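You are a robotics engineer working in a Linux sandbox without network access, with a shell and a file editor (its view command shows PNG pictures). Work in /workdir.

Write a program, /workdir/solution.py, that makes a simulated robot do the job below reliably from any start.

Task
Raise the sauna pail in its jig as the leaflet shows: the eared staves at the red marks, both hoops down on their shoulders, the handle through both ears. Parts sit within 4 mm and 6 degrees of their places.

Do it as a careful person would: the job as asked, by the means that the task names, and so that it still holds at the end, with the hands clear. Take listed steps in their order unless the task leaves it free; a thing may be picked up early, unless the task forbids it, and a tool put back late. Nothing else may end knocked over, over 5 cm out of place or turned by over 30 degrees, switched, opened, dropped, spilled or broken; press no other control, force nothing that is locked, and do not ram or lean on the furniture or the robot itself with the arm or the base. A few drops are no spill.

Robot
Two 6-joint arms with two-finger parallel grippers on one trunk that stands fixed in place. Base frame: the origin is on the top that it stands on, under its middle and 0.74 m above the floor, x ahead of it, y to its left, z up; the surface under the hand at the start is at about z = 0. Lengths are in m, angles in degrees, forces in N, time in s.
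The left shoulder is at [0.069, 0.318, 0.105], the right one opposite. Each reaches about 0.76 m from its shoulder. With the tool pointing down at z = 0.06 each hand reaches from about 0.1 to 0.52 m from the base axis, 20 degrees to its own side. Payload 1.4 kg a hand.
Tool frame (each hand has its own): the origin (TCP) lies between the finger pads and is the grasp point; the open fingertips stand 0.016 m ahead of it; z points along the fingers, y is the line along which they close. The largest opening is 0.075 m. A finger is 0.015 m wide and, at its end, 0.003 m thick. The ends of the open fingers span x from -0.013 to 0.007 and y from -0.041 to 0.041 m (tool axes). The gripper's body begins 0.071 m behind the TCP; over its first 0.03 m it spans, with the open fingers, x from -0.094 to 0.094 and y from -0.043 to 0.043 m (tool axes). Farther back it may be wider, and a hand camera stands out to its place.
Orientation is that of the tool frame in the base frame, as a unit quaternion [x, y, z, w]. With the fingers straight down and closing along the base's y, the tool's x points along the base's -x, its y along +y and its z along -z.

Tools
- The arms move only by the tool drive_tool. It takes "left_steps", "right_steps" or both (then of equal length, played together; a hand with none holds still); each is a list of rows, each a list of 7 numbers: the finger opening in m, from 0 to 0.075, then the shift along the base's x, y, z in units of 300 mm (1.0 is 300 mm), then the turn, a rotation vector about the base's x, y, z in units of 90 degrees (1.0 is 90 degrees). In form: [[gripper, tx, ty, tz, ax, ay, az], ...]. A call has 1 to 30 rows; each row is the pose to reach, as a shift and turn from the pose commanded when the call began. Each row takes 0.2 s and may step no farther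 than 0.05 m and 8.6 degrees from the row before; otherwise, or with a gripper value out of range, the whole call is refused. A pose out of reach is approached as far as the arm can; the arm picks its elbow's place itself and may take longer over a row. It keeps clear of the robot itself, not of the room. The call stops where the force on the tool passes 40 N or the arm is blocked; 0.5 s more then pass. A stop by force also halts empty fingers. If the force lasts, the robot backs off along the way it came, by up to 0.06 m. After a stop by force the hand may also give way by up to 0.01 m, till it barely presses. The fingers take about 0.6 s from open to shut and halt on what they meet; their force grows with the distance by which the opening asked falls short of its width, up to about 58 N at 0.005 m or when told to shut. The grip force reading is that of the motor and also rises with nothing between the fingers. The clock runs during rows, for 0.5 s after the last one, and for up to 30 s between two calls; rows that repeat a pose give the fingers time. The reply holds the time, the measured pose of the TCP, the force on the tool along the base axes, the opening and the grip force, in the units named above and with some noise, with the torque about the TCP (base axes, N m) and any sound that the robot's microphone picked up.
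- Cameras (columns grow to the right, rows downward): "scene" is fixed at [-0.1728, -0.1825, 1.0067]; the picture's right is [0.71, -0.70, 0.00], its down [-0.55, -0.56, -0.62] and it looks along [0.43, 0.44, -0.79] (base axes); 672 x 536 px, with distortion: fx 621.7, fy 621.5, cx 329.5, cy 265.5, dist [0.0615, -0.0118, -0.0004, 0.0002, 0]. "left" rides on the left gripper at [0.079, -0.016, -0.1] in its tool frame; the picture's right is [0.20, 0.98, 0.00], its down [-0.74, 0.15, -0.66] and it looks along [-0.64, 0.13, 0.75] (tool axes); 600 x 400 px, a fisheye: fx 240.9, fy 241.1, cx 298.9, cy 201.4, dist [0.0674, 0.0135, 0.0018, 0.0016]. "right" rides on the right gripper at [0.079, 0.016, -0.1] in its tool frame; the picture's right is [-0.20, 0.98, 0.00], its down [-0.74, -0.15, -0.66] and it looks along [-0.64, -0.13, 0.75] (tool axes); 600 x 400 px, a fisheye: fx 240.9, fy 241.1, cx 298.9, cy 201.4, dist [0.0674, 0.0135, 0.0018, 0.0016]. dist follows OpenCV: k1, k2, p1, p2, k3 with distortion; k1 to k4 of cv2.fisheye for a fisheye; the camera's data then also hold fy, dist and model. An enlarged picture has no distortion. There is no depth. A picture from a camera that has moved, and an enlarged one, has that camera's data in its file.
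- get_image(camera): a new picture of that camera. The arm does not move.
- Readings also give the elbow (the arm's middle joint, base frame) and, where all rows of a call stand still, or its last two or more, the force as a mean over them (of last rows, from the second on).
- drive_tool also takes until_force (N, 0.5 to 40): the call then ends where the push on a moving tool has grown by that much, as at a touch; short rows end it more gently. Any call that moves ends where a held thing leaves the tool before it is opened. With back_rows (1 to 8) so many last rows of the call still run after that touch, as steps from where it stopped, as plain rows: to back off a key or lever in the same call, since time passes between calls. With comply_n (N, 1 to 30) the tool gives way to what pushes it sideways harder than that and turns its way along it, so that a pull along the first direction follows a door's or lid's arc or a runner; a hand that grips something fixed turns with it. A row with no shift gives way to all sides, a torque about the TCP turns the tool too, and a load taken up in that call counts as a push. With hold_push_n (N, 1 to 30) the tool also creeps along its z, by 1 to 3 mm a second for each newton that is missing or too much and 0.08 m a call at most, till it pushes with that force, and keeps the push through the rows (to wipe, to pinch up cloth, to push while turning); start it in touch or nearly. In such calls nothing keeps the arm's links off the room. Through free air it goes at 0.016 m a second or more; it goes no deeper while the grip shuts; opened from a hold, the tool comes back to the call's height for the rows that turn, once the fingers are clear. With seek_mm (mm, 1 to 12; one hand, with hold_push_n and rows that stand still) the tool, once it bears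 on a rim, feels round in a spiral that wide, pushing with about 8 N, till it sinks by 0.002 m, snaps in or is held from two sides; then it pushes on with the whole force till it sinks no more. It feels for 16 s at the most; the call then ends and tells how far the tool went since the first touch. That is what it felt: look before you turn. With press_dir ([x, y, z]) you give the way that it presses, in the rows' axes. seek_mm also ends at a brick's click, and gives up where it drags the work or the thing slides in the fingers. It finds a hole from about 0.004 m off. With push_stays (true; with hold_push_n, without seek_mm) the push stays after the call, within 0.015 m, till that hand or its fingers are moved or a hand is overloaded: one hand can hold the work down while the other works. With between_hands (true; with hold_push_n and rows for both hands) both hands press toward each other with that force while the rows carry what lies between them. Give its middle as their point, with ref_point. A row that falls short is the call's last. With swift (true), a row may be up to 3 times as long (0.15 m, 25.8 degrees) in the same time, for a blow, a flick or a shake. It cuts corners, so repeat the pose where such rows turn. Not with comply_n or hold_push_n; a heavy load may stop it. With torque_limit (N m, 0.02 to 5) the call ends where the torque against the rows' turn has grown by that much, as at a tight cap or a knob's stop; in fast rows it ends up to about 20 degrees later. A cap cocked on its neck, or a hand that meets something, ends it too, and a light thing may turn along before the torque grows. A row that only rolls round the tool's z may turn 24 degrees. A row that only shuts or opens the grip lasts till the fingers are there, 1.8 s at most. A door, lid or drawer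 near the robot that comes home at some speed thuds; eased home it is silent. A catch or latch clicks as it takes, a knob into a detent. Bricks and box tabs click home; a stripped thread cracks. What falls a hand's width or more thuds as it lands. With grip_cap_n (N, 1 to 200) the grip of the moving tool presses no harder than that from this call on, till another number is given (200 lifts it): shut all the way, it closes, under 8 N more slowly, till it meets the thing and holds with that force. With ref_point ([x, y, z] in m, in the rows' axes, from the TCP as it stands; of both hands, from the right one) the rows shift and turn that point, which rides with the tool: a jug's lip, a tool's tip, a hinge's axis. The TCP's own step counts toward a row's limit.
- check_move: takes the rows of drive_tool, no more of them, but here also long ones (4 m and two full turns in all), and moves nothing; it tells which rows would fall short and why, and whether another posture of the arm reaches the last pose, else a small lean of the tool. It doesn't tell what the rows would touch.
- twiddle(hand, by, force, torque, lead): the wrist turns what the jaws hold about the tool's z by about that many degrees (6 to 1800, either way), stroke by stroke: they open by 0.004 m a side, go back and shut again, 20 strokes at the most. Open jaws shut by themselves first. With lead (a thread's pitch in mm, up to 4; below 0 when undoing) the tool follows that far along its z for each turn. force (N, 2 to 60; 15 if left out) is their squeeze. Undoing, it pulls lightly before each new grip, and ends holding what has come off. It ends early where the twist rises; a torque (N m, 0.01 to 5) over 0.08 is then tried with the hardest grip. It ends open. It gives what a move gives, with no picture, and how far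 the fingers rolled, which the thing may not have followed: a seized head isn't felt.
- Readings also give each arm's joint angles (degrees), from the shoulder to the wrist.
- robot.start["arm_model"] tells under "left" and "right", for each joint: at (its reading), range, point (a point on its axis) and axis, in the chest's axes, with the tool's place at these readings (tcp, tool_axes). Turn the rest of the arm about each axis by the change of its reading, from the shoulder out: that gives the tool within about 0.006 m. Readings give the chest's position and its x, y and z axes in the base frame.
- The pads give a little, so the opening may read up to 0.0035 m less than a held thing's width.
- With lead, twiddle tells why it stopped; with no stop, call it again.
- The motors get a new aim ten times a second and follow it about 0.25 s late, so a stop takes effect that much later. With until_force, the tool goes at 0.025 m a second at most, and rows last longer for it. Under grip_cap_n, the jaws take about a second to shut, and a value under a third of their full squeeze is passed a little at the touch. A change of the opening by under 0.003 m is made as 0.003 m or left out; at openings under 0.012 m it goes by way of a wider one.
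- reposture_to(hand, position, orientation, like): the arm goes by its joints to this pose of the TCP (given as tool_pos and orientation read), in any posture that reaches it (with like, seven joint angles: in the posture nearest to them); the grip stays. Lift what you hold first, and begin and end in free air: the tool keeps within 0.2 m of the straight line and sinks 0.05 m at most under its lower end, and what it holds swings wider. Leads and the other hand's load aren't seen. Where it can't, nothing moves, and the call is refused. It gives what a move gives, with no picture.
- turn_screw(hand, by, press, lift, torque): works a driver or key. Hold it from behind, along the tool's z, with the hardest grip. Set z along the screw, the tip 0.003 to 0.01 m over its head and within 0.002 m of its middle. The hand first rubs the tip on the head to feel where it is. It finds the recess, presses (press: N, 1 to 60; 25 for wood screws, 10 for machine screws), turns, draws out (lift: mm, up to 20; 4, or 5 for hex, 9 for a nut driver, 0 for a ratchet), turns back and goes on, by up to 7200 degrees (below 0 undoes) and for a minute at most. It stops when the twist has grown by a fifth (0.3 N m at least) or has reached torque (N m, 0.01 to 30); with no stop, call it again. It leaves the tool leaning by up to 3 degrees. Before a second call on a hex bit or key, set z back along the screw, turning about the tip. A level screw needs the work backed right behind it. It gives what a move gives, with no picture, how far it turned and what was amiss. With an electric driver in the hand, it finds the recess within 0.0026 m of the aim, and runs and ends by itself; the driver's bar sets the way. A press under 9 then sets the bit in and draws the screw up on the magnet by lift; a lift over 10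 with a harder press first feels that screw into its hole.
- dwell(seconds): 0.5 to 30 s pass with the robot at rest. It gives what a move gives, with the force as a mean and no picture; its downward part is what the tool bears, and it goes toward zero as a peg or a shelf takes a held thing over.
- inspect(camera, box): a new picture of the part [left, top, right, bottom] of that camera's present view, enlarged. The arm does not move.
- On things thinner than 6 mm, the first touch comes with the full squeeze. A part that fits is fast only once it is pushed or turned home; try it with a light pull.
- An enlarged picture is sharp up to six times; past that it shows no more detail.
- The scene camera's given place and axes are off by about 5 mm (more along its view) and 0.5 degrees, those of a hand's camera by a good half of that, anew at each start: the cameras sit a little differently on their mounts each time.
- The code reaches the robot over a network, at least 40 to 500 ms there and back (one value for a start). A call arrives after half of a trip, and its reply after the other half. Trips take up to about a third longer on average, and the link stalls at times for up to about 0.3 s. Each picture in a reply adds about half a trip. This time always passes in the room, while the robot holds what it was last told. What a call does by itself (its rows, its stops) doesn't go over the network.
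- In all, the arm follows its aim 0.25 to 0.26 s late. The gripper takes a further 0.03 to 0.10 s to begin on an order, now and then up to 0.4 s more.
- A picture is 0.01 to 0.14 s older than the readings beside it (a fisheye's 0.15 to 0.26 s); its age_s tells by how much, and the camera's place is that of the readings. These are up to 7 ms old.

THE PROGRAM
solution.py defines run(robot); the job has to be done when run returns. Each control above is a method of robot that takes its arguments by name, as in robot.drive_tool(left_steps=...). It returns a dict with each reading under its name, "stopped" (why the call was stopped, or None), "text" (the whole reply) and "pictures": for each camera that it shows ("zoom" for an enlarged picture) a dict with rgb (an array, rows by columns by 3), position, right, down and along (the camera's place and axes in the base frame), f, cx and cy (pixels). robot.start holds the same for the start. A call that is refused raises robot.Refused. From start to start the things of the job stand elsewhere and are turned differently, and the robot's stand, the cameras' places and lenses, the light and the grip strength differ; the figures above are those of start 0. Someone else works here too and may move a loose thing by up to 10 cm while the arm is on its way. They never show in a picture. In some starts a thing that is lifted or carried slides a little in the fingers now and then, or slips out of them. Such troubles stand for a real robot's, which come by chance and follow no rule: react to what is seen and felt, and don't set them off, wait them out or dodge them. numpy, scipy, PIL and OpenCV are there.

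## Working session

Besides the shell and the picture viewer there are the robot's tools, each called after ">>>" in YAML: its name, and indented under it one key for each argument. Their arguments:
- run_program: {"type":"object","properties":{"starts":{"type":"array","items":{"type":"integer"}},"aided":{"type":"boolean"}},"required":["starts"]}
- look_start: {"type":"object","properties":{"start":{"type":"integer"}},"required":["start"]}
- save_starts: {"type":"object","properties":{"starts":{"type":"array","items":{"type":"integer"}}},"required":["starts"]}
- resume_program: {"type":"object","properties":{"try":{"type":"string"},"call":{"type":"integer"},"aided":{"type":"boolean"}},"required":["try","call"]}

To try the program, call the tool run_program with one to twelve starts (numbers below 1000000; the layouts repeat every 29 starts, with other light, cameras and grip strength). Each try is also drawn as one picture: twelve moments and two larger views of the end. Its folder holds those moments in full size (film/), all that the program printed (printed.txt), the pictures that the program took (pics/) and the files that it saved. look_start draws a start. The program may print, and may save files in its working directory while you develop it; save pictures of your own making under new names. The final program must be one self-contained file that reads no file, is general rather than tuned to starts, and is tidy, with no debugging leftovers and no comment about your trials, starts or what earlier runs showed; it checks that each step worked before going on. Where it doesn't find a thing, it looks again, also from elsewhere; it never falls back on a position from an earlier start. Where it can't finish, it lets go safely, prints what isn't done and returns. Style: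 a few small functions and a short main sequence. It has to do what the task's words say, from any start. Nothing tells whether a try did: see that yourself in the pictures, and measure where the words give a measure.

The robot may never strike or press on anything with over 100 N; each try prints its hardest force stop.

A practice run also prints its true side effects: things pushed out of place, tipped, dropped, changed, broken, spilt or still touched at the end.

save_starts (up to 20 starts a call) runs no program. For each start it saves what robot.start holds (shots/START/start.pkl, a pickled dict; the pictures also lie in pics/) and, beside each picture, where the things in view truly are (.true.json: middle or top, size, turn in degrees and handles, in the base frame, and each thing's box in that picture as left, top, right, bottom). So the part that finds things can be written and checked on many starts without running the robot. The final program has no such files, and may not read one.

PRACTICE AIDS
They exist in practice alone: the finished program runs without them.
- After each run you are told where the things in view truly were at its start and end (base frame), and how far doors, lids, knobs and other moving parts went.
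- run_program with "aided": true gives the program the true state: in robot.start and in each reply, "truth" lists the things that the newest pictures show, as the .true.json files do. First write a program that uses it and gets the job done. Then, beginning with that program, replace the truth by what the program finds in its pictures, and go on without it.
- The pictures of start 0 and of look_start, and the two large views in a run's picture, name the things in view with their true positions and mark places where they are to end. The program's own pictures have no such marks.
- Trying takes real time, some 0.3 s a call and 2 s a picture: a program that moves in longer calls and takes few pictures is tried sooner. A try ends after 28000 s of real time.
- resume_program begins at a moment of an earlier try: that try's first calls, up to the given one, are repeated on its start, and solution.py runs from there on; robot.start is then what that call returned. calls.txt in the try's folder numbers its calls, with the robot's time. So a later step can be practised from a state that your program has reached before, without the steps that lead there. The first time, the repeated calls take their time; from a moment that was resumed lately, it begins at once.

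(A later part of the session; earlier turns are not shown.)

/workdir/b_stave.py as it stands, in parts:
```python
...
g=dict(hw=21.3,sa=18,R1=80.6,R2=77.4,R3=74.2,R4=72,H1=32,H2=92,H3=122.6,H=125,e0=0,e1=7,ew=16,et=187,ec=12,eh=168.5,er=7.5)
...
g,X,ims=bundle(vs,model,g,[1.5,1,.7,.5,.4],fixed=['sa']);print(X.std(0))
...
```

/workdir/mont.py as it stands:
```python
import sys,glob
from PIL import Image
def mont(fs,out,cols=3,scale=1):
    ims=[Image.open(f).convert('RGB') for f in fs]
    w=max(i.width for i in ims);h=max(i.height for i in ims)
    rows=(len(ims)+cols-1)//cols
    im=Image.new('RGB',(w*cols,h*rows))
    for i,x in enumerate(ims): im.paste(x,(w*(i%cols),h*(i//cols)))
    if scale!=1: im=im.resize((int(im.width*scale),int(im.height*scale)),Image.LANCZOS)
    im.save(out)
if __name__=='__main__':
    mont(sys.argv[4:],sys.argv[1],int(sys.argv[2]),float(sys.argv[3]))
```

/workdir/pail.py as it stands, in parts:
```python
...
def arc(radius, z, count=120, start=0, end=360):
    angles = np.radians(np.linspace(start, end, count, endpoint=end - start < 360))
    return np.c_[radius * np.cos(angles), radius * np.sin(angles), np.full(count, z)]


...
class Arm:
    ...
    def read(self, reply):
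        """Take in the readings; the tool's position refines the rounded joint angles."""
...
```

```bash
cd /workdir; cat src/c_vision.py src/d_arm.py
```

```text
# ---------------------------------------------------------------- pictures

class View:
    """A picture and its lens. Points and edges are given in the camera's frame."""

    def __init__(self, picture):
        self.fisheye = picture.get("model") == "fisheye"
        self.bend = picture.get("dist", [0])[:4 if self.fisheye else 2]
        self.focal = np.array([picture["f"], picture.get("fy", picture["f"])])
        self.centre = np.array([picture["cx"], picture["cy"]])
        self.stated = frame(*np.multiply(picture["position"], 1000))
        self.stated[:3, :3] = np.transpose([picture[k] for k in ("right", "down", "along")])
        self.image = np.log(cv2.GaussianBlur(picture["rgb"].astype(np.float32), (0, 0), 0.7) + 25)

    def project(self, points):
        flat = points[..., :2] / np.maximum(points[..., 2:], 1)
        radius = norm(flat, axis=-1, keepdims=True) + 1e-9
        angle = np.arctan(radius) if self.fisheye else np.minimum(radius, 1.2)
        stretch = np.polyval([*self.bend[::-1], 1], angle ** 2)
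        return flat / radius * angle * stretch * self.focal + self.centre

    def inside(self, pixels):
        framed = ((pixels > 4) & (pixels < np.subtract(self.image.shape[1::-1], 5))).all(-1)
        return framed & (norm(pixels - self.centre, axis=-1) < (285 if self.fisheye else np.inf))

    def outline(self, edges, pose):
        """The points, pixels and pixel normals of a part's edge samples."""
        points, along = apply(pose, edges[:, :3]), edges[:, 3:6] @ pose[:3, :3].T
        points = points + edges[:, 6:] * unit(np.cross(along, points))
        pixels = self.project(points)
        return points, pixels, unit(self.project(points + 0.1 * along) - pixels)[:, ::-1] * (1, -1)

    def contrast(self, pixels, normals, reach):
        """The colour contrast across each edge sample, in half-pixel steps to either side."""
        steps = np.arange(-reach - 1, reach + 1.1, 0.5)[:, None, None]
        beside = np.array([-1.5, 0, 1.5])[:, None] * (normals[:, ::-1] * (1, -1))[:, None, None]
        grid = pixels[:, None, None] + steps * normals[:, None, None] + beside
        grid = grid.reshape(len(pixels), -1, 2).astype(np.float32)
        colour = cv2.remap(self.image, grid, None, cv2.INTER_LINEAR, borderMode=cv2.BORDER_REPLICATE)
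        colour = colour.reshape(len(pixels), -1, 3, 3).mean(2)
        return norm(colour[:, 2:] - colour[:, :-2], axis=2)

    def visible(self, edges, pose, scenery):
        """The edge samples that none of the scenery (pairs of part and pose) hides."""
        points, pixels, _ = self.outline(edges, pose)
        shown = self.inside(pixels) & (points[:, 2] > 10)
        for part, place in scenery:
            back = inv(place)
            shown[shown] = ~part.hides(back[:3, 3], apply(back, points[shown]))
        return edges[shown]


def best_shift(contrast, slopes):
    """The change of parameters, of unit spread, that lays the edges on most contrast."""
    _, sizes, axes = np.linalg.svd(slopes, full_matrices=False)
    axes = axes[:6]
    slopes = slopes @ axes.T
    mean, cov = np.zeros(len(axes)), np.eye(len(axes))
    for _ in range(6):
        tries = RNG.multivariate_normal(mean, cov, 1500)
        blur = np.median(np.sqrt(np.sum(slopes @ cov * slopes, axis=1)))
        soft = gaussian_filter1d(np.minimum(contrast, 0.2), max(1, blur / 2), axis=1)
        index = np.clip(2 * tries @ slopes.T + soft.shape[1] / 2, 0, soft.shape[1] - 1).astype(int)
        score = soft[np.arange(len(soft)), index].mean(1) - 0.0003 * np.sum(tries ** 2, axis=1)
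        best = tries[np.argsort(-score)[:40]]
        mean, cov = best.mean(0), 1.3 * np.cov(best.T)
    return mean @ axes


def nearest_edges(contrast, reach):
    """How far off the nearest clear edge lies from each sample, and whether there is one."""
    steps = np.arange(-reach, reach + 0.1, 0.5)
    before, here, after = contrast[:, :-2], contrast[:, 1:-1], contrast[:, 2:]
    peaks = (here > after) & (here >= before) & (here > 0.03)
    score = peaks * np.minimum(here, 0.15) * np.exp(-(steps / reach) ** 2)
    between = 0.25 * (before - after) / np.minimum(before - 2 * here + after, -1e-9)
    return (steps + between)[np.arange(len(score)), score.argmax(1)], peaks.any(1)


def fit(view, part, place, cov, scenery):
    """Fit parameters, of prior covariance cov, on which the part's pose place(parameters) depends.

    Returns the parameters, their covariance and the share of the part's edges that were found.
    """
    root = np.linalg.cholesky(cov)
    eye = np.eye(len(cov))
    guess = np.zeros(len(cov))
    for scale, reach in [(1, 0), (0.5, 0), (0.25, 0), (0, 3), (0, 2), (0, 2)]:
        pose = place(root @ guess)
        edges = view.visible(part.edges, pose, scenery(pose))
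        if len(edges) < 15:
            return root @ guess, cov, 0
        edges = RNG.permutation(edges)[:400 if scale else 1000]
        _, pixels, normals = view.outline(edges, pose)
        shifted = [view.outline(edges, place(root @ (guess + 0.01 * e)))[1] for e in eye]
        slopes = 100 * np.sum((shifted - pixels) * normals, axis=2).T
        spread = scale * np.median(norm(slopes, axis=1))
        if spread > 1:
            contrast = view.contrast(pixels, normals, min(60, int(3 * spread) + 3))
            guess += scale * best_shift(contrast, scale * slopes)
        elif reach:
            misses, found = nearest_edges(view.contrast(pixels, normals, reach), reach)
            step = 0 * guess
            for _ in range(6):
                weights = found / (1 + (4 * (misses - slopes @ step) / reach) ** 2) * 16 / np.sqrt(len(edges))
                information = eye + slopes.T * weights @ slopes
                step = np.linalg.solve(information, slopes.T * weights @ misses - guess)
            guess += step
    share = np.mean(found & (abs(misses - slopes @ step) < 0.7))
    return root @ guess, root @ inv(information) @ root.T, share


def scan(view, camera, part, spots, turns, count=3):
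    """The likeliest poses of a part that stands level at one of the spots, turned by one of the turns."""
    across, down = (cv2.Sobel(view.image, cv2.CV_32F, *d) / 8 for d in ((1, 0), (0, 1)))
    angles = np.arange(12) * np.pi / 12
    maps = np.array([norm(across * np.cos(a) + down * np.sin(a), axis=2) for a in angles])
    maps = np.clip(maps - 2 * np.roll(maps, 6, axis=0), 0, 0.08)
    maps = np.array([cv2.GaussianBlur(cv2.dilate(m, np.ones((3, 3))), (0, 0), 1) for m in maps])
    world = inv(camera)
    spots = spots[view.inside(view.project(apply(world, spots)))]
    spots, turns = np.tile(spots, (len(turns), 1)), np.repeat(turns, len(spots))
    scores = np.zeros(len(spots))
    for i, edge in enumerate(RNG.permutation(part.edges)[:150]):
        if i % 15 == 14:
            keep = np.argsort(-scores)[:max(2000, len(scores) // 3)]
            spots, turns, scores = spots[keep], turns[keep], scores[keep]
        spin = np.exp(1j * np.radians(turns))
        point, along = (np.c_[(spin * complex(x, y)).real, (spin * complex(x, y)).imag, 0 * turns + z]
                        for x, y, z in (edge[:3], edge[3:6]))
        _, pixels, normals = view.outline(np.c_[spots + point, along, 0 * turns + edge[6]], world)
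        seen = view.inside(pixels)
        column, row = pixels[seen].round().astype(int).T
        scores[seen] += maps[np.round(np.arctan2(*normals[seen].T[::-1]) * 12 / np.pi).astype(int) % 12, row, column]
    poses = []
    while scores.any() and len(poses) < count:
        best = scores.argmax()
        poses.append(frame(*spots[best], rz=turns[best]))
        scores[norm(spots - spots[best], axis=1) < 30] = 0
    return poses


# ---------------------------------------------------------------- the arm

JOINTS = [0, 1, 3, 4, 5, 6]
BACKLASH = np.array([0.15, 0.03, 0, 0.05, 0.07, 0.05])
FRICTION = np.array([0.4, 0.85, 0.8, 0.6, 0.7, 0.5])      # how far an aim leads a moving joint
SAG = np.array([0, 0.5, 0, 4, 12, 4])                     # degrees per metre of the hand's lever
STRIDE = np.array([7, 8, 7, 5, 5, 3])                     # about the mm that a degree moves the hand
ROW = np.array([300, 300, 300, 90, 90, 90])


class Arm:
    """The left arm: its kinematics, its errors and a servo that works against joint friction.

    The errors are those of the base's pose, the joints' zeros, their sag and the camera's mount.
    """

    def __init__(self, robot, base):
        start, model = robot.start, robot.start["arm_model"]["left"]
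        self.robot, self.base = robot, base
        self.zero, self.limits = np.array(model["at"])[JOINTS], np.array(model["range"])[JOINTS].T
        self.pivots = 1000 * (np.array(model["point"])[JOINTS] + start["chest position"])
        self.axes = unit(np.array(model["axis"])[JOINTS])
        self.tool = frame(*1000 * np.add(model["tcp"], start["chest position"]))
        self.tool[:3, :3] = np.linalg.multi_dot(np.linalg.svd(np.transpose(model["tool_axes"]))[::2])
        self.error = np.zeros(24)
        self.cov = np.diag(np.square([15, 15, 6, 1, 1, 1, 1, 1, 1, 1.2, 2, 2,
                                      0.01, 1, 1, 3, 4, 4, 2.3, 2.3, 2.3, 0.25, 0.25, 0.25]))
        self.lead = np.array([-FRICTION, FRICTION]) + (0, 0.35, 0, 0, 0, 0)
        self.aim, self.opening = self.tool, 75
        self.motor, self.slack = self.zero, np.zeros(6)
        self.read(start)

    def nominal(self, q):
        """The tool's pose in the base frame by the drawing, and its Jacobian."""
        pose, axes, pivots = np.eye(4), [], []
        for axis, pivot, angle in zip(self.axes, self.pivots, q - self.zero):
            axes.append(pose[:3, :3] @ axis)
            pivots.append(apply(pose, pivot))
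            step = frame(0, 0, 0, *axis * angle)
            step[:3, 3] = pivot - step[:3, :3] @ pivot
            pose = pose @ step
        pose = pose @ self.tool
        return pose, np.c_[np.radians(np.cross(axes, pose[:3, 3] - pivots)), axes].T

    def pose(self, q=None, change=0):
        """The tool's true pose, now or at the joint angles q, with the errors changed by so much."""
        q, error = self.q if q is None else q, self.error + change
        pose, slopes = self.nominal(q)
        levers = -(np.degrees(slopes[2]) + np.cross(slopes[3:].T, pose[:3, :3] @ (-35, 0, -90))[:, 2]) / 1000
        return frame(*error[:6]) @ self.base @ self.nominal(q + error[6:12] + (SAG + error[12:18]) * levers)[0]

    def mount(self, change=0):
        return MOUNT @ frame(*(self.error + change)[18:])

    def slopes(self, q):
        return np.kron(np.eye(2), self.base[:3, :3]) @ self.nominal(q)[1]

    def solve(self, goal, q=None):
        """The joint angles for a pose of the tool, or None where it is out of reach."""
        if q is None:
            local = inv(self.base) @ goal
            bearing = np.degrees(np.arctan2(*(local[:3, 3] - self.pivots[0])[1::-1]))
            roll = np.degrees(np.arctan2(-local[0, 1], local[1, 1])) - bearing
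            q = np.array([-bearing, 20, 80, 70, 90, (roll + 180) % 360 - 180])
        for _ in range(25):
            miss = offset(goal, self.pose(q))
            if norm(miss) < 0.02:
                return q if self.leeway(q) > 1 else None
            step = np.linalg.solve(self.slopes(q), miss)
            q = q + step * min(1, 20 / abs(step).max())
        return None

    def leeway(self, q):
        return min((q - self.limits[0]).min(), (self.limits[1] - q).min())

    def read(self, reply):
        """Take in the readings; the tool's position refines the rounded joint angles."""
        motor = np.array(reply["left_joint angles"])[JOINTS]
        pose, slopes = self.nominal(motor)
        miss, slopes = 1000 * np.array(reply["left_tool_pos"]) - pose[:3, 3], slopes[:3]
        motor += slopes.T @ np.linalg.solve(slopes @ slopes.T + 8 * np.eye(3), miss)
        self.slack = np.clip(self.slack + (self.motor - motor) / 0.15, -1, 1)
        self.motor, self.q = motor, motor + BACKLASH * self.slack
        self.width, self.force = 1000 * reply["left_opening"], np.array(reply["left_contact_force"])

    def drive(self, aims, **options):
        """Command these joint angles one after the other, as rows of poses."""
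        poses = [self.aim]
        for aim in aims:
            last, step = poses[-1], offset(self.nominal(aim)[0], poses[-1])
            count = int(max(norm(step[:3]) / 45, norm(step[3:]) / 8)) + 1
            poses += [moved(last, step * (i + 1) / count) for i in range(count)]
        for first in range(1, len(poses), 30):
            rows = [[self.opening / 1000, *(offset(p, self.aim) / ROW).tolist()] for p in poses[first:first + 30]]
            reply = self.robot.drive_tool(left_steps=rows, **options)
            self.aim = poses[first + len(rows) - 1]
            self.read(reply)
            if reply["stopped"]:
                self.aim = self.nominal(self.motor)[0]
                raise Trouble("the arm was stopped: " + reply["stopped"])

    def follow(self, path, learn=True):
        """Drive through joint angles; each aim leads its joint by what friction takes."""
        ways = np.clip(np.diff([self.q, *path], axis=0) / 0.03, -1, 1)
        aims = path + self.lead.mean(0) + ways * np.ptp(self.lead, axis=0) / 2
        self.drive([*aims, aims[-1]])
        driven = np.flatnonzero(abs(ways[-1]) == 1)
        if len(path) > 1:
            self.slack[driven] = -ways[-1, driven]
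            self.q = self.motor + BACKLASH * self.slack
        if learn:
            self.lead[(ways[-1, driven] > 0).astype(int), driven] += np.clip((path[-1] - self.q)[driven], -0.5, 0.5) / 2

    def rest(self, opening=None):
        """Stand with no pull on the joints, and set the fingers' opening."""
        self.opening = self.opening if opening is None else opening
        self.drive([self.motor + self.lead.mean(0)] * (1 if opening is None else 5))

    def line(self, goal, stride=6, learn=True):
        """Move the tool along a straight line."""
        start, path = self.pose(), [self.q]
        step = offset(goal, start)
        count = int(norm(step * (1, 1, 1, 3, 3, 3)) / stride) + 1
        for i in range(count):
            path.append(self.solve(moved(start, step * (i + 1) / count), path[-1]))
            if path[-1] is None:
                raise Trouble("a pose is out of reach")
        self.follow(np.array(path[1:]), learn)

    def settle(self, goal, point=np.eye(4), weights=(1, 1, 1, 1.5, 1.5, 1.5), tolerance=0.7):
        """Bring a frame that rides on the tool to the goal, moving as few joints as will do."""
        for _ in range(14):
            def miss(q):
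                return weights * offset(inv(goal) @ self.pose(q) @ point, np.eye(4))
            now = miss(self.q)
            if norm(now) < tolerance:
                break
            slopes = np.transpose([100 * (miss(self.q + 0.01 * e) - now) for e in np.eye(6)])
            options = []
            for used in list(itertools.product((0, 1), repeat=6))[1:]:
                step = -np.linalg.lstsq(slopes * used, now, rcond=None)[0]
                options.append((np.sum((now + slopes @ step) ** 2) + np.sum((0.06 * slopes * used) ** 2), step))
            step = min(options, key=lambda option: option[0])[1]
            self.follow(np.array([np.clip(self.q + step, *(self.limits + [[1], [-1]]))]))
        return norm(miss(self.q))


def route(start, goal, free):
    """Joint angles from start to goal along which free(q) holds (RRT-connect, then shortcuts)."""
    def steps(a, b):
        return np.linspace(a, b, int(norm((b - a) * STRIDE) / 8) + 2)[1:]

    def grow(tree, target):
        near = np.argmin([norm((branch[-1] - target) * STRIDE) for branch in tree])
        way = list(itertools.takewhile(free, steps(tree[near][-1], target)))
        tree += [tree[near] + [q] for q in way[:3:-5][::-1]]
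        return tree[near] + [target] if way and np.allclose(way[-1], target) else None

    trees, low, high = ([[start]], [[goal]]), np.minimum(start, goal), np.maximum(start, goal)
    for attempt in range(600):
        side = attempt % 2
        if attempt:
            spread = np.array([10, 15, 20, 25, 15, 15]) * min(2, 0.5 + attempt / 60)
            grow(trees[side], RNG.uniform(low - spread, high + spread))
        joined = grow(trees[1 - side], trees[side][-1][-1])
        if joined:
            path = trees[side][-1] + joined[-2::-1]
            path = path[::-1] if side else path
            break
    else:
        raise Trouble("no free way was found")
    path = np.vstack([start, *[steps(a, b) for a, b in zip(path, path[1:])]])
    for _ in range(25 if attempt else 0):
        i, j = sorted(RNG.choice(len(path), 2, replace=False))
        if all(map(free, RNG.permutation(steps(path[i], path[j])))):
            path = np.vstack([path[:i + 1], steps(path[i], path[j]), path[j + 1:]])
    return path[:0:-2][::-1]
```

```bash
cd /workdir; cat src/e_cell.py src/f_find.py src/g_job.py src/z_dev.py
```

```text
# ---------------------------------------------------------------- the workplace

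DOWN = frame(ry=180)
DRIFT = np.diag(np.square([0] * 6 + [0.06] * 6 + [0] * 12))
ON_TABLE = (5, 5, 1, 0.3, 0.3, 4)
FOUND = 0.6


def table_spots(reach, spacing=5):
    return np.array([(x, y, 0.0) for x in range(-reach, reach, spacing) for y in range(-reach, reach, spacing)])


def looking(arm, x, y, z, lean, roll=0):
    """A tool pose at this place that leans away from the arm's base."""
    bearing = np.degrees(np.arctan2(*((x, y, z) - apply(arm.base, arm.pivots[0]))[1::-1]))
    return frame(x, y, z, rz=bearing) @ frame(ry=-lean) @ frame(rz=roll) @ DOWN


class Cell:
    """What stands where, what the hand holds, and the means to look and to move among it."""

    def __init__(self, robot):
        self.robot, self.jig, self.held = robot, make_jig(), None
        self.staves = [make_stave(x == SLOTS[-1][0], frame(x + 7.3, y, 6, rz=180)) for x, y in SLOTS]
        self.parts = [self.jig, *self.staves]
        self.hand = make_hand(75)
        self.arm = Arm(robot, np.eye(4))

    def scenery(self, world, part, pose):
        """All things with their poses in the hand camera's frame; the one part takes this pose."""
        tool = inv(self.arm.mount())
        things = [(p, world @ p.pose) for p in self.parts] + [(p, tool @ p.pose) for p in (self.hand, self.held) if p]
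        return [(p, place) for p, place in things if p is not part] + [(part, pose)]

    def camera(self, change=0):
        return self.arm.pose(change=change) @ self.arm.mount(change)

    def look(self):
        """Take a picture with the hand camera and calibrate the arm on the jig in it."""
        self.view = View(self.robot.get_image(camera="left")["pictures"]["left"])
        self.arm.cov = self.arm.cov + DRIFT
        return self.calibrate(self.jig, lambda z: inv(self.camera(z)))

    def calibrate(self, part, place):
        def scenery(pose):
            return self.scenery(pose, part, pose) if part is self.jig else [(part, pose)][:0]
        change, cov, share = fit(self.view, part, place, self.arm.cov, scenery)
        if share > FOUND:
            self.arm.error, self.arm.cov = self.arm.error + change, cov
        return share > FOUND

    def locate(self, part, spread):
        """Refine a part's pose in the last picture; the spread is that of its present guess."""
        world = inv(self.camera())
        guess = (inv(self.arm.mount()) if part is self.held else world) @ part.pose
        change, _, share = fit(self.view, part, lambda z: guess @ frame(*z), np.diag(np.square(spread)),
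                               lambda pose: self.scenery(world, part, pose))
        if share > FOUND:
            part.pose = part.pose @ frame(*change)
        return share > FOUND

    def clearance(self, pose, riders, limit=15, skip=()):
        """How near the riders (parts with their poses in the tool's frame) come to anything."""
        for rider, place in riders:
            place = pose @ place
            limit = min(limit, (rider.wire @ place[2, :3]).min() + place[2, 3])
            for part in self.parts:
                if part not in skip and limit > 0:
                    limit = gap(rider, place, part, part.pose, limit)
        return limit

    def room(self, poses, opening, skip=()):
        """How far these poses of the tool keep from things and from the joints' limits."""
        angles = [self.arm.solve(pose) for pose in poses]
        if any(q is None for q in angles):
            return -np.inf
        riders = [(make_hand(opening), np.eye(4))]
        return min(min(self.clearance(pose, riders, 12, skip), 2 * self.arm.leeway(q)) for pose, q in zip(poses, angles))

    def travel(self, goal, margin=10):
        """Take the tool to a pose by a way that keeps the margin, as far as the ends allow."""
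        arm = self.arm
        ends = [arm.q, arm.solve(goal)]
        if ends[1] is None:
            raise Trouble("a pose is out of reach")
        riders = [(p, p.pose) for p in (self.hand, self.held) if p]
        room = [self.clearance(arm.pose(q), riders, margin) for q in ends]

        def free(q):
            need = min(margin, *[min(0.6 * r, r - 1) + 0.06 * norm((q - end) * STRIDE) for r, end in zip(room, ends)])
            return arm.leeway(q) > 0.5 and self.clearance(arm.pose(q), riders, need + 1) > need
        arm.follow(route(*ends, free))

    def set_fingers(self, opening):
        self.arm.rest(opening)
        self.hand = make_hand(self.arm.width)


# ---------------------------------------------------------------- finding things

def search(view, camera, part, spots, turns, others=()):
    """The best fit of a level part in a picture: the share of its edges found, and its pose."""
    world, best = inv(camera), (0, part.pose)
    for guess in scan(view, camera, part, spots, turns):
        change, _, share = fit(view, part, lambda z: world @ guess @ frame(*z), np.diag(np.square(ON_TABLE)),
                               lambda pose: [(part, pose)] + [(p, world @ p.pose) for p in others if p is not part])
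        best = max(best, (share, guess @ frame(*change)), key=lambda entry: entry[0])
    return best


def scene_view(cell):
    return View(cell.robot.get_image(camera="scene")["pictures"]["scene"])


def find_station(cell):
    """Find the jig and the leaflet in the scene picture, then calibrate the arm on the jig."""
    arm = cell.arm
    spots = table_spots(550) + arm.pivots[0] * (1, 1, 0)
    view = scene_view(cell)
    share, pose = search(view, view.stated, cell.jig, spots[spots[:, 0] > 100], range(-8, 9, 4))
    if share < FOUND:
        raise Trouble("the jig was not found")
    arm.base = inv(pose)
    leaflet = make_leaflet()
    share, leaflet.pose = search(view, arm.base @ view.stated, leaflet, table_spots(350) + (500, 0, 0), range(-12, 13, 3))
    cell.parts += [leaflet, Part("shoulder", [box(-65, 65, -65, 65, -60, 130)], pose=arm.base @ frame(*arm.pivots[0]))]
    cell.look()
    cell.calibrate(cell.hand, lambda z: inv(arm.mount(z)))
    seen = 0
    for x, y, roll in ((-70, 0, 0), (-30, -40, -80), (-30, 40, 80)):
        cell.travel(looking(arm, x, y, 250, 25, roll), 30)
        seen += cell.look()
        cell.calibrate(cell.hand, lambda z: inv(arm.mount(z)))
    if seen < 2:
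        raise Trouble("the hand camera does not find the jig")


def find(cell, part, turns, height=0):
    """Find a loose part with the hand camera, from one side of the jig after the other."""
    spots = table_spots(550, 4) + (0, 0, height)
    spots = spots[(abs(spots[:, 1]) > 230) | (spots[:, 0] > 180) | (spots[:, 0] < -120)]
    for x, y, roll in ((0, 270, 10), (-30, -270, -20), (60, 250, -40), (-100, 250, 20), (40, -270, 20), (-80, -230, -40)):
        cell.travel(looking(cell.arm, x, y, 250, 28, roll), 25)
        cell.look()
        share, pose = search(cell.view, cell.camera(), part, spots, turns, cell.parts)
        if share > FOUND + 0.1:
            part.pose = pose
            if part not in cell.parts:
                cell.parts.append(part)
            return
    raise Trouble(f"the {part.name} was not found")


# ---------------------------------------------------------------- the job

IN_RACK = (1, 1.5, 0.5, 0.3, 0.3, 2)
IN_HAND = (1, 1.5, 1.5, 1.5, 1, 1.5)
# For each stave: its slot, its place round the jig, and the grasp (side, tilt, shift, height).
STAVES = [(4, 90, -1, 38, 4, 145), (9, 270, 1, 45, 8, 145),
          (0, 126, -1, 40, -7, 122), (6, 234, 1, 42, -9, 123), (5, 198, -1, -5, 0, 113), (2, 162, -1, 25, -5, 123),
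          (1, 54, -1, 0, -8, 119), (3, 18, -1, 15, 0, 113), (7, 306, 1, 0, 0, 119), (8, 342, 1, 25, -5, 123)]


def raised(pose, height):
    return frame(z=height) @ pose


def pick(cell, part, grasp, thickness, spread, back=25, lift=27):
    """Grasp a part, given the tool's pose in the part's frame, and lift it."""
    arm = cell.arm
    cell.set_fingers(thickness + 16)
    cell.travel(raised(part.pose, back) @ grasp)
    for height in (back, 0):
        cell.look()
        if not cell.locate(part, spread):
            raise Trouble(f"the {part.name} is not where it was")
        arm.line(raised(part.pose, height) @ grasp)
        if height:
            arm.line(part.pose @ grasp)
    arm.settle(part.pose @ grasp, tolerance=1.2)
    cell.look()
    cell.set_fingers(0)
    if abs(arm.width - thickness) > 4:
        raise Trouble(f"the {part.name} is not in the fingers")
    cell.parts.remove(part)
    cell.held, part.pose = part, inv(arm.pose()) @ part.pose
    cell.look()
    cell.locate(part, IN_HAND)
    arm.line(raised(arm.pose(), lift))


def carried(cell):
    """Look at the held part again; its pose in the jig's frame."""
    cell.look()
    if not cell.locate(cell.held, IN_HAND):
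        raise Trouble(f"the {cell.held.name} has slipped")
    return cell.arm.pose() @ cell.held.pose


def let_go(cell, opening):
    part = cell.held
    part.pose, cell.held = cell.arm.pose() @ part.pose, None
    cell.parts.append(part)
    cell.set_fingers(opening)


def place_bottom(cell):
    arm, bottom = cell.arm, make_bottom()
    find(cell, bottom, range(0, 36, 6))
    x, y, _ = bottom.pose[:3, 3]
    tools = [looking(arm, x, y, 38, lean, roll) for lean in (10, 20, 30, 40) for roll in (0,)]
    grasp = inv(bottom.pose) @ max(tools, key=lambda t: cell.room([t, raised(t, 45)], 36, [bottom]))
    pick(cell, bottom, grasp, 20, ON_TABLE, 45, 40)
    seats = [frame(z=PLATFORM, rz=turn) for turn in range(-180, 180, 36)]
    seat = max(seats, key=lambda s: (s @ grasp)[0, 2])
    cell.travel(raised(seat, 25) @ inv(bottom.pose))
    for height in (6, 1):
        carried(cell)
        arm.line(raised(seat, height) @ inv(bottom.pose))
        arm.settle(raised(seat, height), bottom.pose, (1, 1, 0.6, 0.7, 0.7, 0.8), 0.45)
    carried(cell)
    let_go(cell, 36)
    arm.line(raised(arm.pose(), 45))
    cell.look()
    cell.locate(bottom, ON_TABLE)
    print("bottom", offset(bottom.pose, seat))


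def place_stave(cell, slot, angle, side, tilt, shift, height):
    arm, stave = cell.arm, cell.staves[slot]
    grasp = frame(3.8, shift * side, height, rz=90 * side) @ DOWN @ frame(ry=-tilt)
    seat = frame(rz=angle) @ frame(INSIDE + 0.2, 0, FLOOR)
    pick(cell, stave, grasp, 8, IN_RACK, 15 if height < STAVE_TOP else 25)
    carried(cell)
    cell.travel(seat @ frame(12, 0, 25, ry=3 if 90 < angle < 270 else 0) @ inv(stave.pose))
    for out, up in ((5, 22), (0.8, 21)):
        carried(cell)
        arm.settle(seat @ frame(out, 0, up), stave.pose, (1, 1, 0.5, 1.2, 1.2, 1), 0.7)
    print("over", offset(inv(seat) @ carried(cell), np.eye(4)))
    arm.line(raised(seat, -1) @ inv(stave.pose), 2, False)
    print("down", offset(inv(seat) @ carried(cell), np.eye(4)))
    let_go(cell, 20)
    arm.line(raised(arm.pose(), 22 if height < STAVE_TOP else 30))
    cell.look()
    cell.locate(stave, (1, 1, 1, 1, 1, 2))
    print("free", offset(inv(seat) @ stave.pose, np.eye(4)))


STEPS = [("finding the jig", find_station, ()), ("the bottom", place_bottom, ()),
         *[(f"the stave at {plan[1]} degrees", place_stave, plan) for plan in STAVES]]


# ================================================================ development harness
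import os, pickle, time, traceback, json
np.set_printoptions(precision=2, suppress=True, linewidth=220)
CFG = json.load(open('/workdir/cfg.json'))
class Rec:
    def __init__(s, robot, n=0): s.r, s.start, s.Refused, s.n, s.truth, s.t = robot, robot.start, robot.Refused, n, None, 0
    def __getattr__(s, name):
        f = getattr(s.r, name)
        def g(**k):
            o = f(**k); s.n += 1
            if o.get('truth'): s.truth = o['truth']
            if 'reach' in o['text'] or o.get('stopped') or 'hear' in o['text'] or 'sound' in o['text']:
                print('   !!', s.n, o.get('stopped'), [l for l in o['text'].split('\n') if 'reach' in l or 'hear' in l or 'sound' in l])
            return o
        return g
REC = None; COUNT = [0]
_view_init = View.__init__
def view_init(s, p):
    _view_init(s, p); s.rgb = p['rgb']; s.n = REC.n; s.ov = None
View.__init__ = view_init
_fit = fit
def fit(view, part, place, cov, scenery):
    r = _fit(view, part, place, cov, scenery)
    pose = place(r[0]); e = view.visible(part.edges, pose, scenery(pose))
    if CFG.get('verbose', 1): print(f'   [{view.n}] {part.name} {r[2]:.2f} n{len(e)}', r[0] if len(r[0]) < 7 else offset(inv(pose), inv(place(0 * r[0]))))
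    if CFG.get('overlay', 1):
        if view.ov is None: view.ov = cv2.resize(view.rgb[:, :, ::-1], None, fx=2, fy=2, interpolation=cv2.INTER_CUBIC)
        if len(e):
            for p in view.outline(e, pose)[1]:
                cv2.circle(view.ov, tuple(np.round((p * 2 + .5) * 16).astype(int)), 11, (0, 0, 255) if r[2] < FOUND else (255, 255, 0) if part.name == 'jig' else (0, 255, 0), -1, cv2.LINE_AA, 4)
        os.makedirs('ov', exist_ok=True); cv2.imwrite(f'ov/{view.n:04d}.jpg', view.ov)
    if CFG.get('keep'):
        os.makedirs('fits', exist_ok=True); COUNT[0] += 1
        pickle.dump(dict(n=view.n, name=part.name, pose=pose, prior=place(0 * r[0]), share=r[2], scenery=[(p.name, m) for p, m in scenery(pose)], width=REC.cell.arm.width), open(f'fits/{COUNT[0]:04d}.pkl', 'wb'))
        if not os.path.exists(f'fits/v{view.n:04d}.png'): cv2.imwrite(f'fits/v{view.n:04d}.png', view.rgb[:, :, ::-1])
    return r
_settle = Arm.settle
def settle(s, *a, **k):
    n = REC.n; r = _settle(s, *a, **k)
    if CFG.get('verbose', 1): print(f'   settle {r:.2f} in {REC.n - n}')
    return r
Arm.settle = settle
_route = route
def route(a, b, free):
    t = time.time(); r = _route(a, b, free)
    if CFG.get('verbose', 1): print(f'   route {len(r)} rows {time.time() - t:.1f}s')
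    return r
def zoom(cell, name, point, size=100):
    v = cell.view; C = cell.camera(); u = v.project(apply(inv(C), np.array([point], float)))[0]
    u = np.clip(u, size / 2, (600 - size / 2, 400 - size / 2))
    p = cell.robot.inspect(camera='left', box=[int(u[0] - size / 2), int(u[1] - size / 2), int(u[0] + size / 2), int(u[1] + size / 2)])['pictures']['zoom']
    z = View(p); rel = inv(v.stated) @ z.stated; rel[:3, 3] = 0
    os.makedirs('zoom', exist_ok=True); cv2.imwrite(f'zoom/{name}.png', p['rgb'][:, :, ::-1])
    pickle.dump((p, C @ rel, cell.arm.pose(), {q.name + str(i): q.pose for i, q in enumerate(cell.parts)}, cell.held and cell.held.pose), open(f'zoom/{name}.pkl', 'wb'))
if CFG.get('extra'): exec(open(CFG['extra']).read())
def dump(cell):
    parts = {id(p): p for p in [*cell.parts, *cell.staves, cell.hand]}
    d = dict(cell.__dict__); d.pop('robot'); d.pop('view', None); a = dict(cell.arm.__dict__); a.pop('robot'); d['arm'] = a
    enc = lambda v: ('P', id(v)) if isinstance(v, Part) else [enc(x) for x in v] if isinstance(v, list) else v
    for v in d.values():
        if isinstance(v, Part): parts[id(v)] = v
    return {k: enc(v) for k, v in d.items()}, {k: dict(p.__dict__) for k, p in parts.items()}
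def restore(d, parts, robot):
    P = {}
    for k, v in parts.items(): P[k] = Part.__new__(Part); P[k].__dict__.update(v)
    dec = lambda v: P[v[1]] if isinstance(v, tuple) and v[0] == 'P' else [dec(x) for x in v] if isinstance(v, list) else v
    cell = Cell.__new__(Cell); cell.__dict__.update({k: dec(v) for k, v in d.items()}); cell.robot = robot
    a = Arm.__new__(Arm); a.__dict__.update(d['arm']); a.robot = robot; cell.arm = a
    return cell
def run(robot):
    global REC
    REC = Rec(robot); first = 0
    if CFG.get('resume'):
        first, REC.n, d, parts = pickle.load(open(CFG['resume'], 'rb')); cell = restore(d, parts, REC)
    else: cell = Cell(REC)
    REC.cell = cell; t0 = time.time()
    try:
        for k, (name, step, args) in enumerate(STEPS[:CFG.get('stop', 99)]):
            if k < first: continue
            pickle.dump((k, REC.n, *dump(cell)), open(f'ck{k:02d}.pkl', 'wb'))
            print(f'== {k} {name}: call {REC.n}, {time.time() - t0:.0f}s')
            step(cell, *args)
        pickle.dump((k + 1, REC.n, *dump(cell)), open(f'ck{k + 1:02d}.pkl', 'wb')); print(f'== end: call {REC.n}, {time.time() - t0:.0f}s')
    except Exception:
        print('call', REC.n); print(traceback.format_exc()[-900:])
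```

```bash
cd /workdir; cat x_metro.py; cat ov.sh; ls runs/014_start10 runs/013_start10 runs/012_start10; ls v; cat t_grasp3.py; cat t_g4.py
```

```text
def metro(cell):
    arm=cell.arm
    for i,(P,s) in enumerate([((-90,170,165,25,-20),0),((-74,170,150,8,60),0),((-80,-170,165,25,25),5),((-74,-170,150,15,-60),5),
          ((90,130,215,45,0),4),((80,110,190,40,50),4),((90,-120,215,50,0),9),((80,-110,190,45,-40),9),((-20,170,160,30,110),0)]):
        if arm.solve(looking(arm,*P)) is None or cell.room([looking(arm,*P)],75)<6: print('skip',i);continue
        cell.travel(looking(arm,*P));cell.look();st=cell.staves[s]
        zoom(cell,f'st{s}_{i}a',apply(st.pose,np.array([5,0,90.])),220)
        zoom(cell,f'st{s}_{i}b',apply(st.pose,np.array([5,0,165. if s in(4,9) else 110])),110)
STEPS[1:]=[('metro',metro,())]
#!/bin/bash
# usage: ov.sh run cols scale n1 n2 ...
r=$(ls -d /workdir/runs/$1*|head -1); c=$2; s=$3; shift 3; f=""
for n in "$@"; do f="$f $r/ov/$(printf %04d $((10#$n))).jpg"; done
python3 /workdir/mont.py /workdir/v/a.png $c $s $f
runs/012_start10:
calls.txt
ck01.pkl
film
film.png
ov
pics
printed.txt
solution.py
zoom

runs/013_start10:
calls.txt
ck01.pkl
ck02.pkl
film
film.png
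ov
pics
printed.txt
solution.py
zoom

runs/014_start10:
calls.txt
ck01.pkl
ck02.pkl
film
film.png
ov
pics
printed.txt
solution.py
zoom
a.png
b.png
m0.png
m1.png
m2.png
z0.png
z4.png
import pickle,functools,sys
A,B,G=pickle.load(open('AB.pkl','rb'))
SL=[0,1,2,3,5,6,7,8];NEAR=[126,162,198,234];FAR=[306,342,18,54]
def best(i,t,used,placed):
    ob=[('r',k) for k in SL if k not in used and k!=i]+[('j',k) for k in (90,270,*placed)]+['l'];b=(-9,)
    for g in G:
        x,y=A[i,g],B[t,g]
        if x and y:
            cl=min(min(x[1][k],y[1][k]) for k in ob);le=min(x[0],y[0])
            b=max(b,(min(cl,1.3*le+1,8)-.01*abs(g[1])-.03*abs(g[2])+.02*g[3],round(float(cl),1),round(float(le),1),g))
    return b
@functools.cache
def go(used,placed):
    if len(placed)==8: return 0,[]
    out=(1e9,[])
    for t in (NEAR if len(placed)<4 else FAR):
        if t in placed: continue
        closing=all((t+d)%360 in (90,270,*placed) for d in(36,-36))
        for i in SL:
            if i in used: continue
            b=best(i,t,used,placed)
            if b[0]<1: continue
            c,p=go(used|{i},placed|{t});out=min(out,(c+(8-b[0])**2+float(sys.argv[1])*closing,[(t,i,closing,b[1:])]+p))
    return out
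c,p=go(frozenset(),frozenset());print(c)
for x in p: print(x)
from pail import *
import pickle,sys,time,functools
class R: pass
r=R();r.start=pickle.load(open('shots/0/start.pkl','rb'));c=Cell(r);c.arm.base=frame(-300,-350,-3);a=c.arm
lf=make_leaflet();lf.pose=frame(190,-20)
def seat(t): return frame(rz=t)@frame(66.2,0,12)
def grasp(top,thick,side,tilt,shift,depth): return frame(thick/2,shift*side,top-depth,rz=90*side)@DOWN@frame(ry=-tilt)
hand=make_hand(20);TH=[90,270,126,162,198,234,306,342,18,54]
obs={('r',i):(s,s.pose) for i,s in enumerate(c.staves)}
obs.update({('j',t):(c.staves[4 if t in(90,270) else 0],seat(t)) for t in TH});obs['l']=(lf,lf.pose)
G=[(side,tilt,shift,depth) for side in(1,-1) for tilt in range(-30,61,5) for shift in(-10,-5,0,5,10) for depth in(1,6,12)]
def ev(Ps,g):
    le=99;cl={}
    for P in Ps:
        q=a.solve(P@g)
        if q is None: return None
        le=min(le,a.leeway(q))
    for k,(o,p) in obs.items(): cl[k]=min(gap(hand,P@g,o,p,12) for P in Ps)
    return le,cl
up=np.array([0,0,28,0,0,0])
up=np.array([0,0,27,0,0,0])
for i,t in((4,90),(9,270)):
  for side in(1,-1):
    for tilt in range(-50,61,10):
      out=[]
      for depth in(25,35,42):
        for shift in(0,8):
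          g=grasp(187,7,side,tilt,shift,depth)
          x=ev([c.staves[i].pose,moved(c.staves[i].pose,up)],g);y=ev([seat(t)@frame(4,0,21),seat(t)],g)
          if x and y: out.append(f"d{depth}s{shift}: le {x[0]:.0f}/{y[0]:.0f} cl {min(min(x[1][k],y[1][k]) for k in x[1] if k!=('r',i) and k[0]!='j'):.0f}")
      if out: print(t,side,tilt,out)
```

View /workdir/start0/pics/000_scene.png

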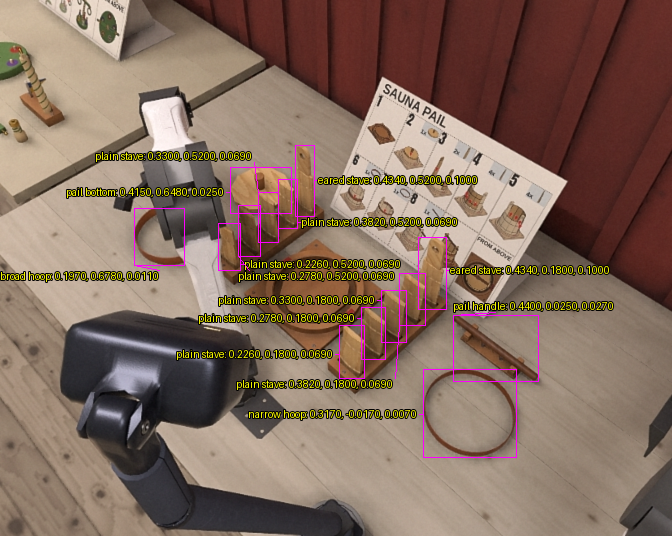

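```bash
cd /workdir; cat bundle.py b_stave.py; ls runs/014_start10/zoom; cat shots/10/pics/*scene*.true.json | head -c 2500
```

```text
from pail import *
import pickle
from scipy.optimize import least_squares
np.set_printoptions(precision=2,suppress=True,linewidth=200)
def zoomview(f):
    p,C,tool,parts,held=pickle.load(open(f,'rb'));v=View(p);v.rgb=p['rgb'];v.cam=C;v.tool=tool;v.parts=parts;v.held=held;return v
def bundle(views,model,g,reaches,sig=(.3,.3,.3,.05,.05,.05),prior=3,hand=75,fixed=()):
    """model(g) -> list of Parts (poses in world)"""
    keys=[k for k in g if k not in fixed];X=np.zeros((len(views),6));g0=dict(g)
    def allE(g):
        out=[]
        for p in model(g):
            e=p.edges.copy();e[:,:3]=apply(p.pose,e[:,:3]);e[:,3:6]=e[:,3:6]@p.pose[:3,:3].T;out.append(e)
        return np.vstack(out)
    for w in reaches:
        E=allE(g);dE=[]
        for k in keys:
            for h in(1e-3,-1e-3):
                F=allE({**g,k:g[k]+h})
                if len(F)==len(E): dE.append((F-E)/h);break
        dE=np.array(dE);n=len(keys);N=n+6*len(views);Js=[];ms=[];fs=[];keep=[]
        for i,v in enumerate(views):
            W=inv(v.cam@frame(*X[i]));sc=[(p,W@p.pose) for p in model(g)]+[(make_hand(hand),W@v.tool)]
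            idx=v.visible(np.c_[E,np.arange(len(E))][:,:7],W,sc) if False else None
            pts,px,nr=v.outline(E,W);sh=v.inside(px)&(pts[:,2]>10)
            for p,pl in sc: b=inv(pl);sh[sh]=~p.hides(b[:3,3],apply(b,pts[sh]))
            e=E[sh];px=px[sh];nr=nr[sh];J=np.zeros((len(e),N));keep.append(px)
            if not len(e): continue
            for k in range(n): J[:,k]=((v.outline(e+.01*dE[k][sh],W)[1]-px)*nr).sum(1)*100
            for k in range(6): J[:,n+6*i+k]=((v.outline(e,inv(v.cam@frame(*(X[i]+.01*np.eye(6)[k]))))[1]-px)*nr).sum(1)*100
            ww=int(np.ceil(max(2,w*v.focal[0]/np.median(pts[sh,2]))))
            m,f=nearest_edges(v.contrast(px,nr,ww),ww);Js.append(J/ww);ms.append(m/ww);fs.append(f)
        J=np.vstack(Js);m=np.concatenate(ms);f=np.concatenate(fs);x=np.zeros(N)
        P=np.r_[[1/prior**2]*n,np.tile(1/np.square(sig),len(views))];cur=np.r_[[g[k]-g0[k] for k in keys],X.ravel()]
        for it in range(8):
            wt=f/(1+(4*(m-J@x))**2)*16;H=np.diag(P)+J.T*wt@J;x=np.linalg.solve(H,J.T*wt@m-P*cur)
        g={**g,**{k:g[k]+d for k,d in zip(keys,x)}};X+=x[n:].reshape(-1,6)
    sd=np.sqrt(np.diag(inv(H)))
    print('inl',np.mean(f&(abs(m-J@x)<.3)).round(2),' '.join(f'{k}={g[k]:.2f}({s:.2f})' for k,s in zip(keys,sd)))
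    ims=[]
    for v,px in zip(views,keep):
        im=v.rgb[:,:,::-1].copy()
        for p in px: cv2.circle(im,tuple(np.round(p*16).astype(int)),20,(255,255,0),-1,cv2.LINE_AA,4)
        ims.append(im)
    return g,X,ims
def fine(points,n=6,closed=True,radius=0):
    points=np.array(points,float);ends=np.roll(points,-1,0) if closed else points[1:]
    return np.array([[*(a+(b-a)*(i+.5)/n),*unit(b-a),radius] for a,b in zip(points,ends) for i in range(n)])
def circ(r,z,n=240): return fine(arc(r/np.cos(np.pi/n),z,n),1)
from bundle import *
import glob,sys
def V(n,r='014'): return [zoomview(f) for f in sorted(glob.glob(f'runs/{r}_start10/zoom/{n}*.pkl'))]
def stave(g,ear,pose):
    def sec(R,z,x0=0):
        t=np.tan(np.radians(g['sa']));x=R-66.
        for i in range(5): y=g['hw']+x*t;x=np.sqrt(R*R-y*y)-66
        a=np.degrees(np.arctan2(y,x+66))
        return np.r_[arc(R,z,9,-a,a)-(66,0,0),[(x0,g['hw']+x0*t,z),(x0,-g['hw']-x0*t,z)]]
    st=[(g['R1'],0,g['H1']),(g['R2'],g['H1'],g['H2']),(g['R3'],g['H2'],g['H3'])]
    B=[(sec(r,a),sec(r,b)) for r,a,b in st]+[(sec(g['R3'],g['H3']),sec(g['R4'],g['H']))]
    E=[fine(sec(r,z)[:9],2,False) for r,a,b in st for z in(a,b) if z]+[fine([l[i],h[i]],20,False) for l,h in B[:3] for i in(0,8,9,10)]+[fine(B[3][1][:9],2,False),fine(B[3][1][[8,9,10,0]],10,False)]
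    if ear:
        c=g['ec'];head=[(g['e0'],-g['ew'],g['H']),*[(g['e0'],y-g['ew']+c,g['et']-c+z) for z,y,_ in arc(c,0,5,-90,0)],*[(g['e0'],y+g['ew']-c,g['et']-c+z) for z,y,_ in arc(c,0,5,0,90)],(g['e0'],g['ew'],g['H'])]
        B.append((np.array(head),np.add(head,(g['e1']-g['e0'],0,0))))
        for f in B[-1]: E+=[fine(f[:2],20,False),fine(f[-2:],20,False),fine(f[1:-1],2,False)]
        E+=[fine([(x,y,g['eh']+z) for y,z,_ in arc(g['er'],0,48)],1) for x in(g['e0'],g['e1'])]
    return Part('s',B,E,pose)
others=[make_stave(x==134,frame(x+7.3,y,6,rz=180)) for x,y in SLOTS]
for o in others: o.edges=o.edges[:0]
jig=make_jig();jig.edges=jig.edges[:0]
def model(g): return [jig]+[stave(g,k in(4,9),frame(g[f'x{k}'],g[f'y{k}'],6,rz=g[f'a{k}'])) if f'x{k}' in g else others[k] for k in range(10)]
g=dict(hw=21.3,sa=18,R1=80.6,R2=77.4,R3=74.2,R4=72,H1=32,H2=92,H3=122.6,H=125,e0=0,e1=7,ew=16,et=187,ec=12,eh=168.5,er=7.5)
for k in(0,4,5,9): g.update({f'x{k}':SLOTS[k][0]+7.3,f'y{k}':SLOTS[k][1],f'a{k}':180})
vs=V('st')
g,X,ims=bundle(vs,model,g,[1.5,1,.7,.5,.4],fixed=['sa']);print(X.std(0))
cv2.imwrite('v/a.png',np.vstack([np.hstack([cv2.resize(ims[i],None,fx=.8,fy=.8) for i in r]) for r in((0,1,5,8),(5-1,7,9,13))]))
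st0_0a.pkl
st0_0a.png
st0_0b.pkl
st0_0b.png
st0_1a.pkl
st0_1a.png
st0_1b.pkl
st0_1b.png
st4_4a.pkl
st4_4a.png
st4_4b.pkl
st4_4b.png
st4_5a.pkl
st4_5a.png
st4_5b.pkl
st4_5b.png
st5_2a.pkl
st5_2a.png
st5_2b.pkl
st5_2b.png
st5_3a.pkl
st5_3a.png
st5_3b.pkl
st5_3b.png
st9_6a.pkl
st9_6a.png
st9_6b.pkl
st9_6b.png
st9_7a.pkl
st9_7a.png
st9_7b.pkl
st9_7b.png
{"time_s": 0.0, "things": [{"name": "pail bottom", "centre": [0.575, 0.64, 0.025], "size": [0.131, 0.138, 0.05], "yaw": -85.0, "tilt": 0, "foot_top_z": [0.0, 0.05], "box": [184, 150, 235, 200]}, {"name": "plain stave", "centre": [0.226, 0.52, 0.069], "size": [0.05, 0.015, 0.125], "yaw": -90.0, "tilt": 0, "foot_top_z": [0.006, 0.131], "box": [235, 293, 262, 304]}, {"name": "plain stave", "centre": [0.278, 0.52, 0.069], "size": [0.05, 0.015, 0.125], "yaw": -90.0, "tilt": 0, "foot_top_z": [0.006, 0.131], "box": [236, 270, 263, 285]}, {"name": "plain stave", "centre": [0.33, 0.52, 0.069], "size": [0.05, 0.015, 0.125], "yaw": -90.0, "tilt": 0, "foot_top_z": [0.006, 0.131], "box": [236, 248, 263, 265]}, {"name": "plain stave", "centre": [0.382, 0.52, 0.069], "size": [0.05, 0.015, 0.125], "yaw": -90.0, "tilt": 0, "foot_top_z": [0.006, 0.131], "box": [236, 227, 263, 245]}, {"name": "eared stave", "centre": [0.434, 0.519, 0.1], "size": [0.05, 0.015, 0.187], "yaw": -90.0, "tilt": 0, "foot_top_z": [0.006, 0.193], "box": [235, 196, 264, 225]}, {"name": "plain stave", "centre": [0.226, 0.18, 0.069], "size": [0.05, 0.015, 0.125], "yaw": -90.0, "tilt": 0, "foot_top_z": [0.006, 0.131], "box": [378, 290, 404, 303]}, {"name": "plain stave", "centre": [0.278, 0.18, 0.069], "size": [0.05, 0.015, 0.125], "yaw": -90.0, "tilt": 0, "foot_top_z": [0.006, 0.131], "box": [378, 267, 403, 282]}, {"name": "plain stave", "centre": [0.33, 0.18, 0.069], "size":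 [0.05, 0.015, 0.125], "yaw": -90.0, "tilt": 0, "foot_top_z": [0.006, 0.131], "box": [377, 245, 402, 262]}, {"name": "plain stave", "centre": [0.382, 0.18, 0.069], "size": [0.05, 0.015, 0.125], "yaw": -90.0, "tilt": 0, "foot_top_z": [0.006, 0.131], "box": [376, 224, 400, 242]}, {"name": "eared stave", "centre": [0.434, 0.18, 0.1], "size": [0.05, 0.015, 0.187], "yaw": -90.0, "tilt": 0, "foot_top_z": [0.006, 0.193], "box": [375, 192, 400, 223]}, {"name": "broad hoop", "centre": [0.265, 0.672, 0.011], "size": [0.163, 0.162, 0.022], "yaw": -87.0, "tilt": 0, "foot_top_z": [0.0, 0.022], "box": [177, 257, 226, 322]}, {"name": "narrow hoop", "centre": [0.231, 0.0, 0.007], "size": [0.156, 0.155, 0.014], "yaw": -75.0, "tilt": 0, "foot_top_z": [0.0, 0.014], "box": [428, 267, 492, 328]}, {"name": "pail handle", "centre": [0.44, 0.025, 0.027], "size": [0.18, 0.014, 0.014], "yaw": -90.0, "tilt": 0, "foot_top_z": [0.02, 0.034], "box": [410, 212, 482, 220]}, {"name": "new leather", "centre": [0.3, -0.365, 0.008], "size": [0.051, 0.051, 0.016], "yaw
```

```bash
cd /workdir; python3 - <<'EOF'
import re
s=open('b_stave.py').read()
s=s.replace("c=g['ec'];","c=g['ew']-.01;").replace("arc(c,0,5,-90,0)","arc(c,0,9,-90,0)").replace("arc(c,0,5,0,90)","arc(c,0,9,0,90)")
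s=s.replace("g=dict(hw=21.3,sa=18,R1=80.6,R2=77.4,R3=74.2,R4=72,H1=32,H2=92,H3=122.6,H=125,e0=0,e1=7,ew=16,et=187,ec=12,eh=168.5,er=7.5)","g=dict(hw=21.2,sa=18,R1=80.7,R2=77.7,R3=74.2,R4=72,H1=33,H2=93,H3=123.5,H=126,e0=0,e1=7,ew=16,et=188,eh=169,er=7.6)")
open('b_stave.py','w').write(s)
EOF
python3 b_stave.py; python3 - <<'EOF'
import cv2
a=[cv2.imread(f'/workdir/runs/014_start10/zoom/{n}.png') for n in ('st4_4b','st9_6b')]
cv2.imwrite('/workdir/v/b.png',cv2.hconcat(a))
EOF
```

```text
inl 0.67 hw=21.15(0.03) R1=80.74(0.04) R2=77.71(0.03) R3=74.16(0.02) R4=71.87(0.02) H1=33.47(0.29) H2=93.08(0.21) H3=123.65(0.17) H=126.24(0.17) e0=0.07(0.04) e1=7.06(0.03) ew=16.02(0.03) et=191.24(0.10) eh=169.51(0.12) er=7.67(0.02) x0=-66.71(0.14) y0=169.10(0.19) a0=180.28(0.04) x4=140.74(0.27) y4=169.68(0.22) a4=179.55(0.05) x5=-66.68(0.19) y5=-169.18(0.16) a5=180.12(0.05) x9=141.86(0.31) y9=-169.38(0.19) a9=179.99(0.08)
[0.26 0.35 0.28 0.05 0.05 0.12]
```

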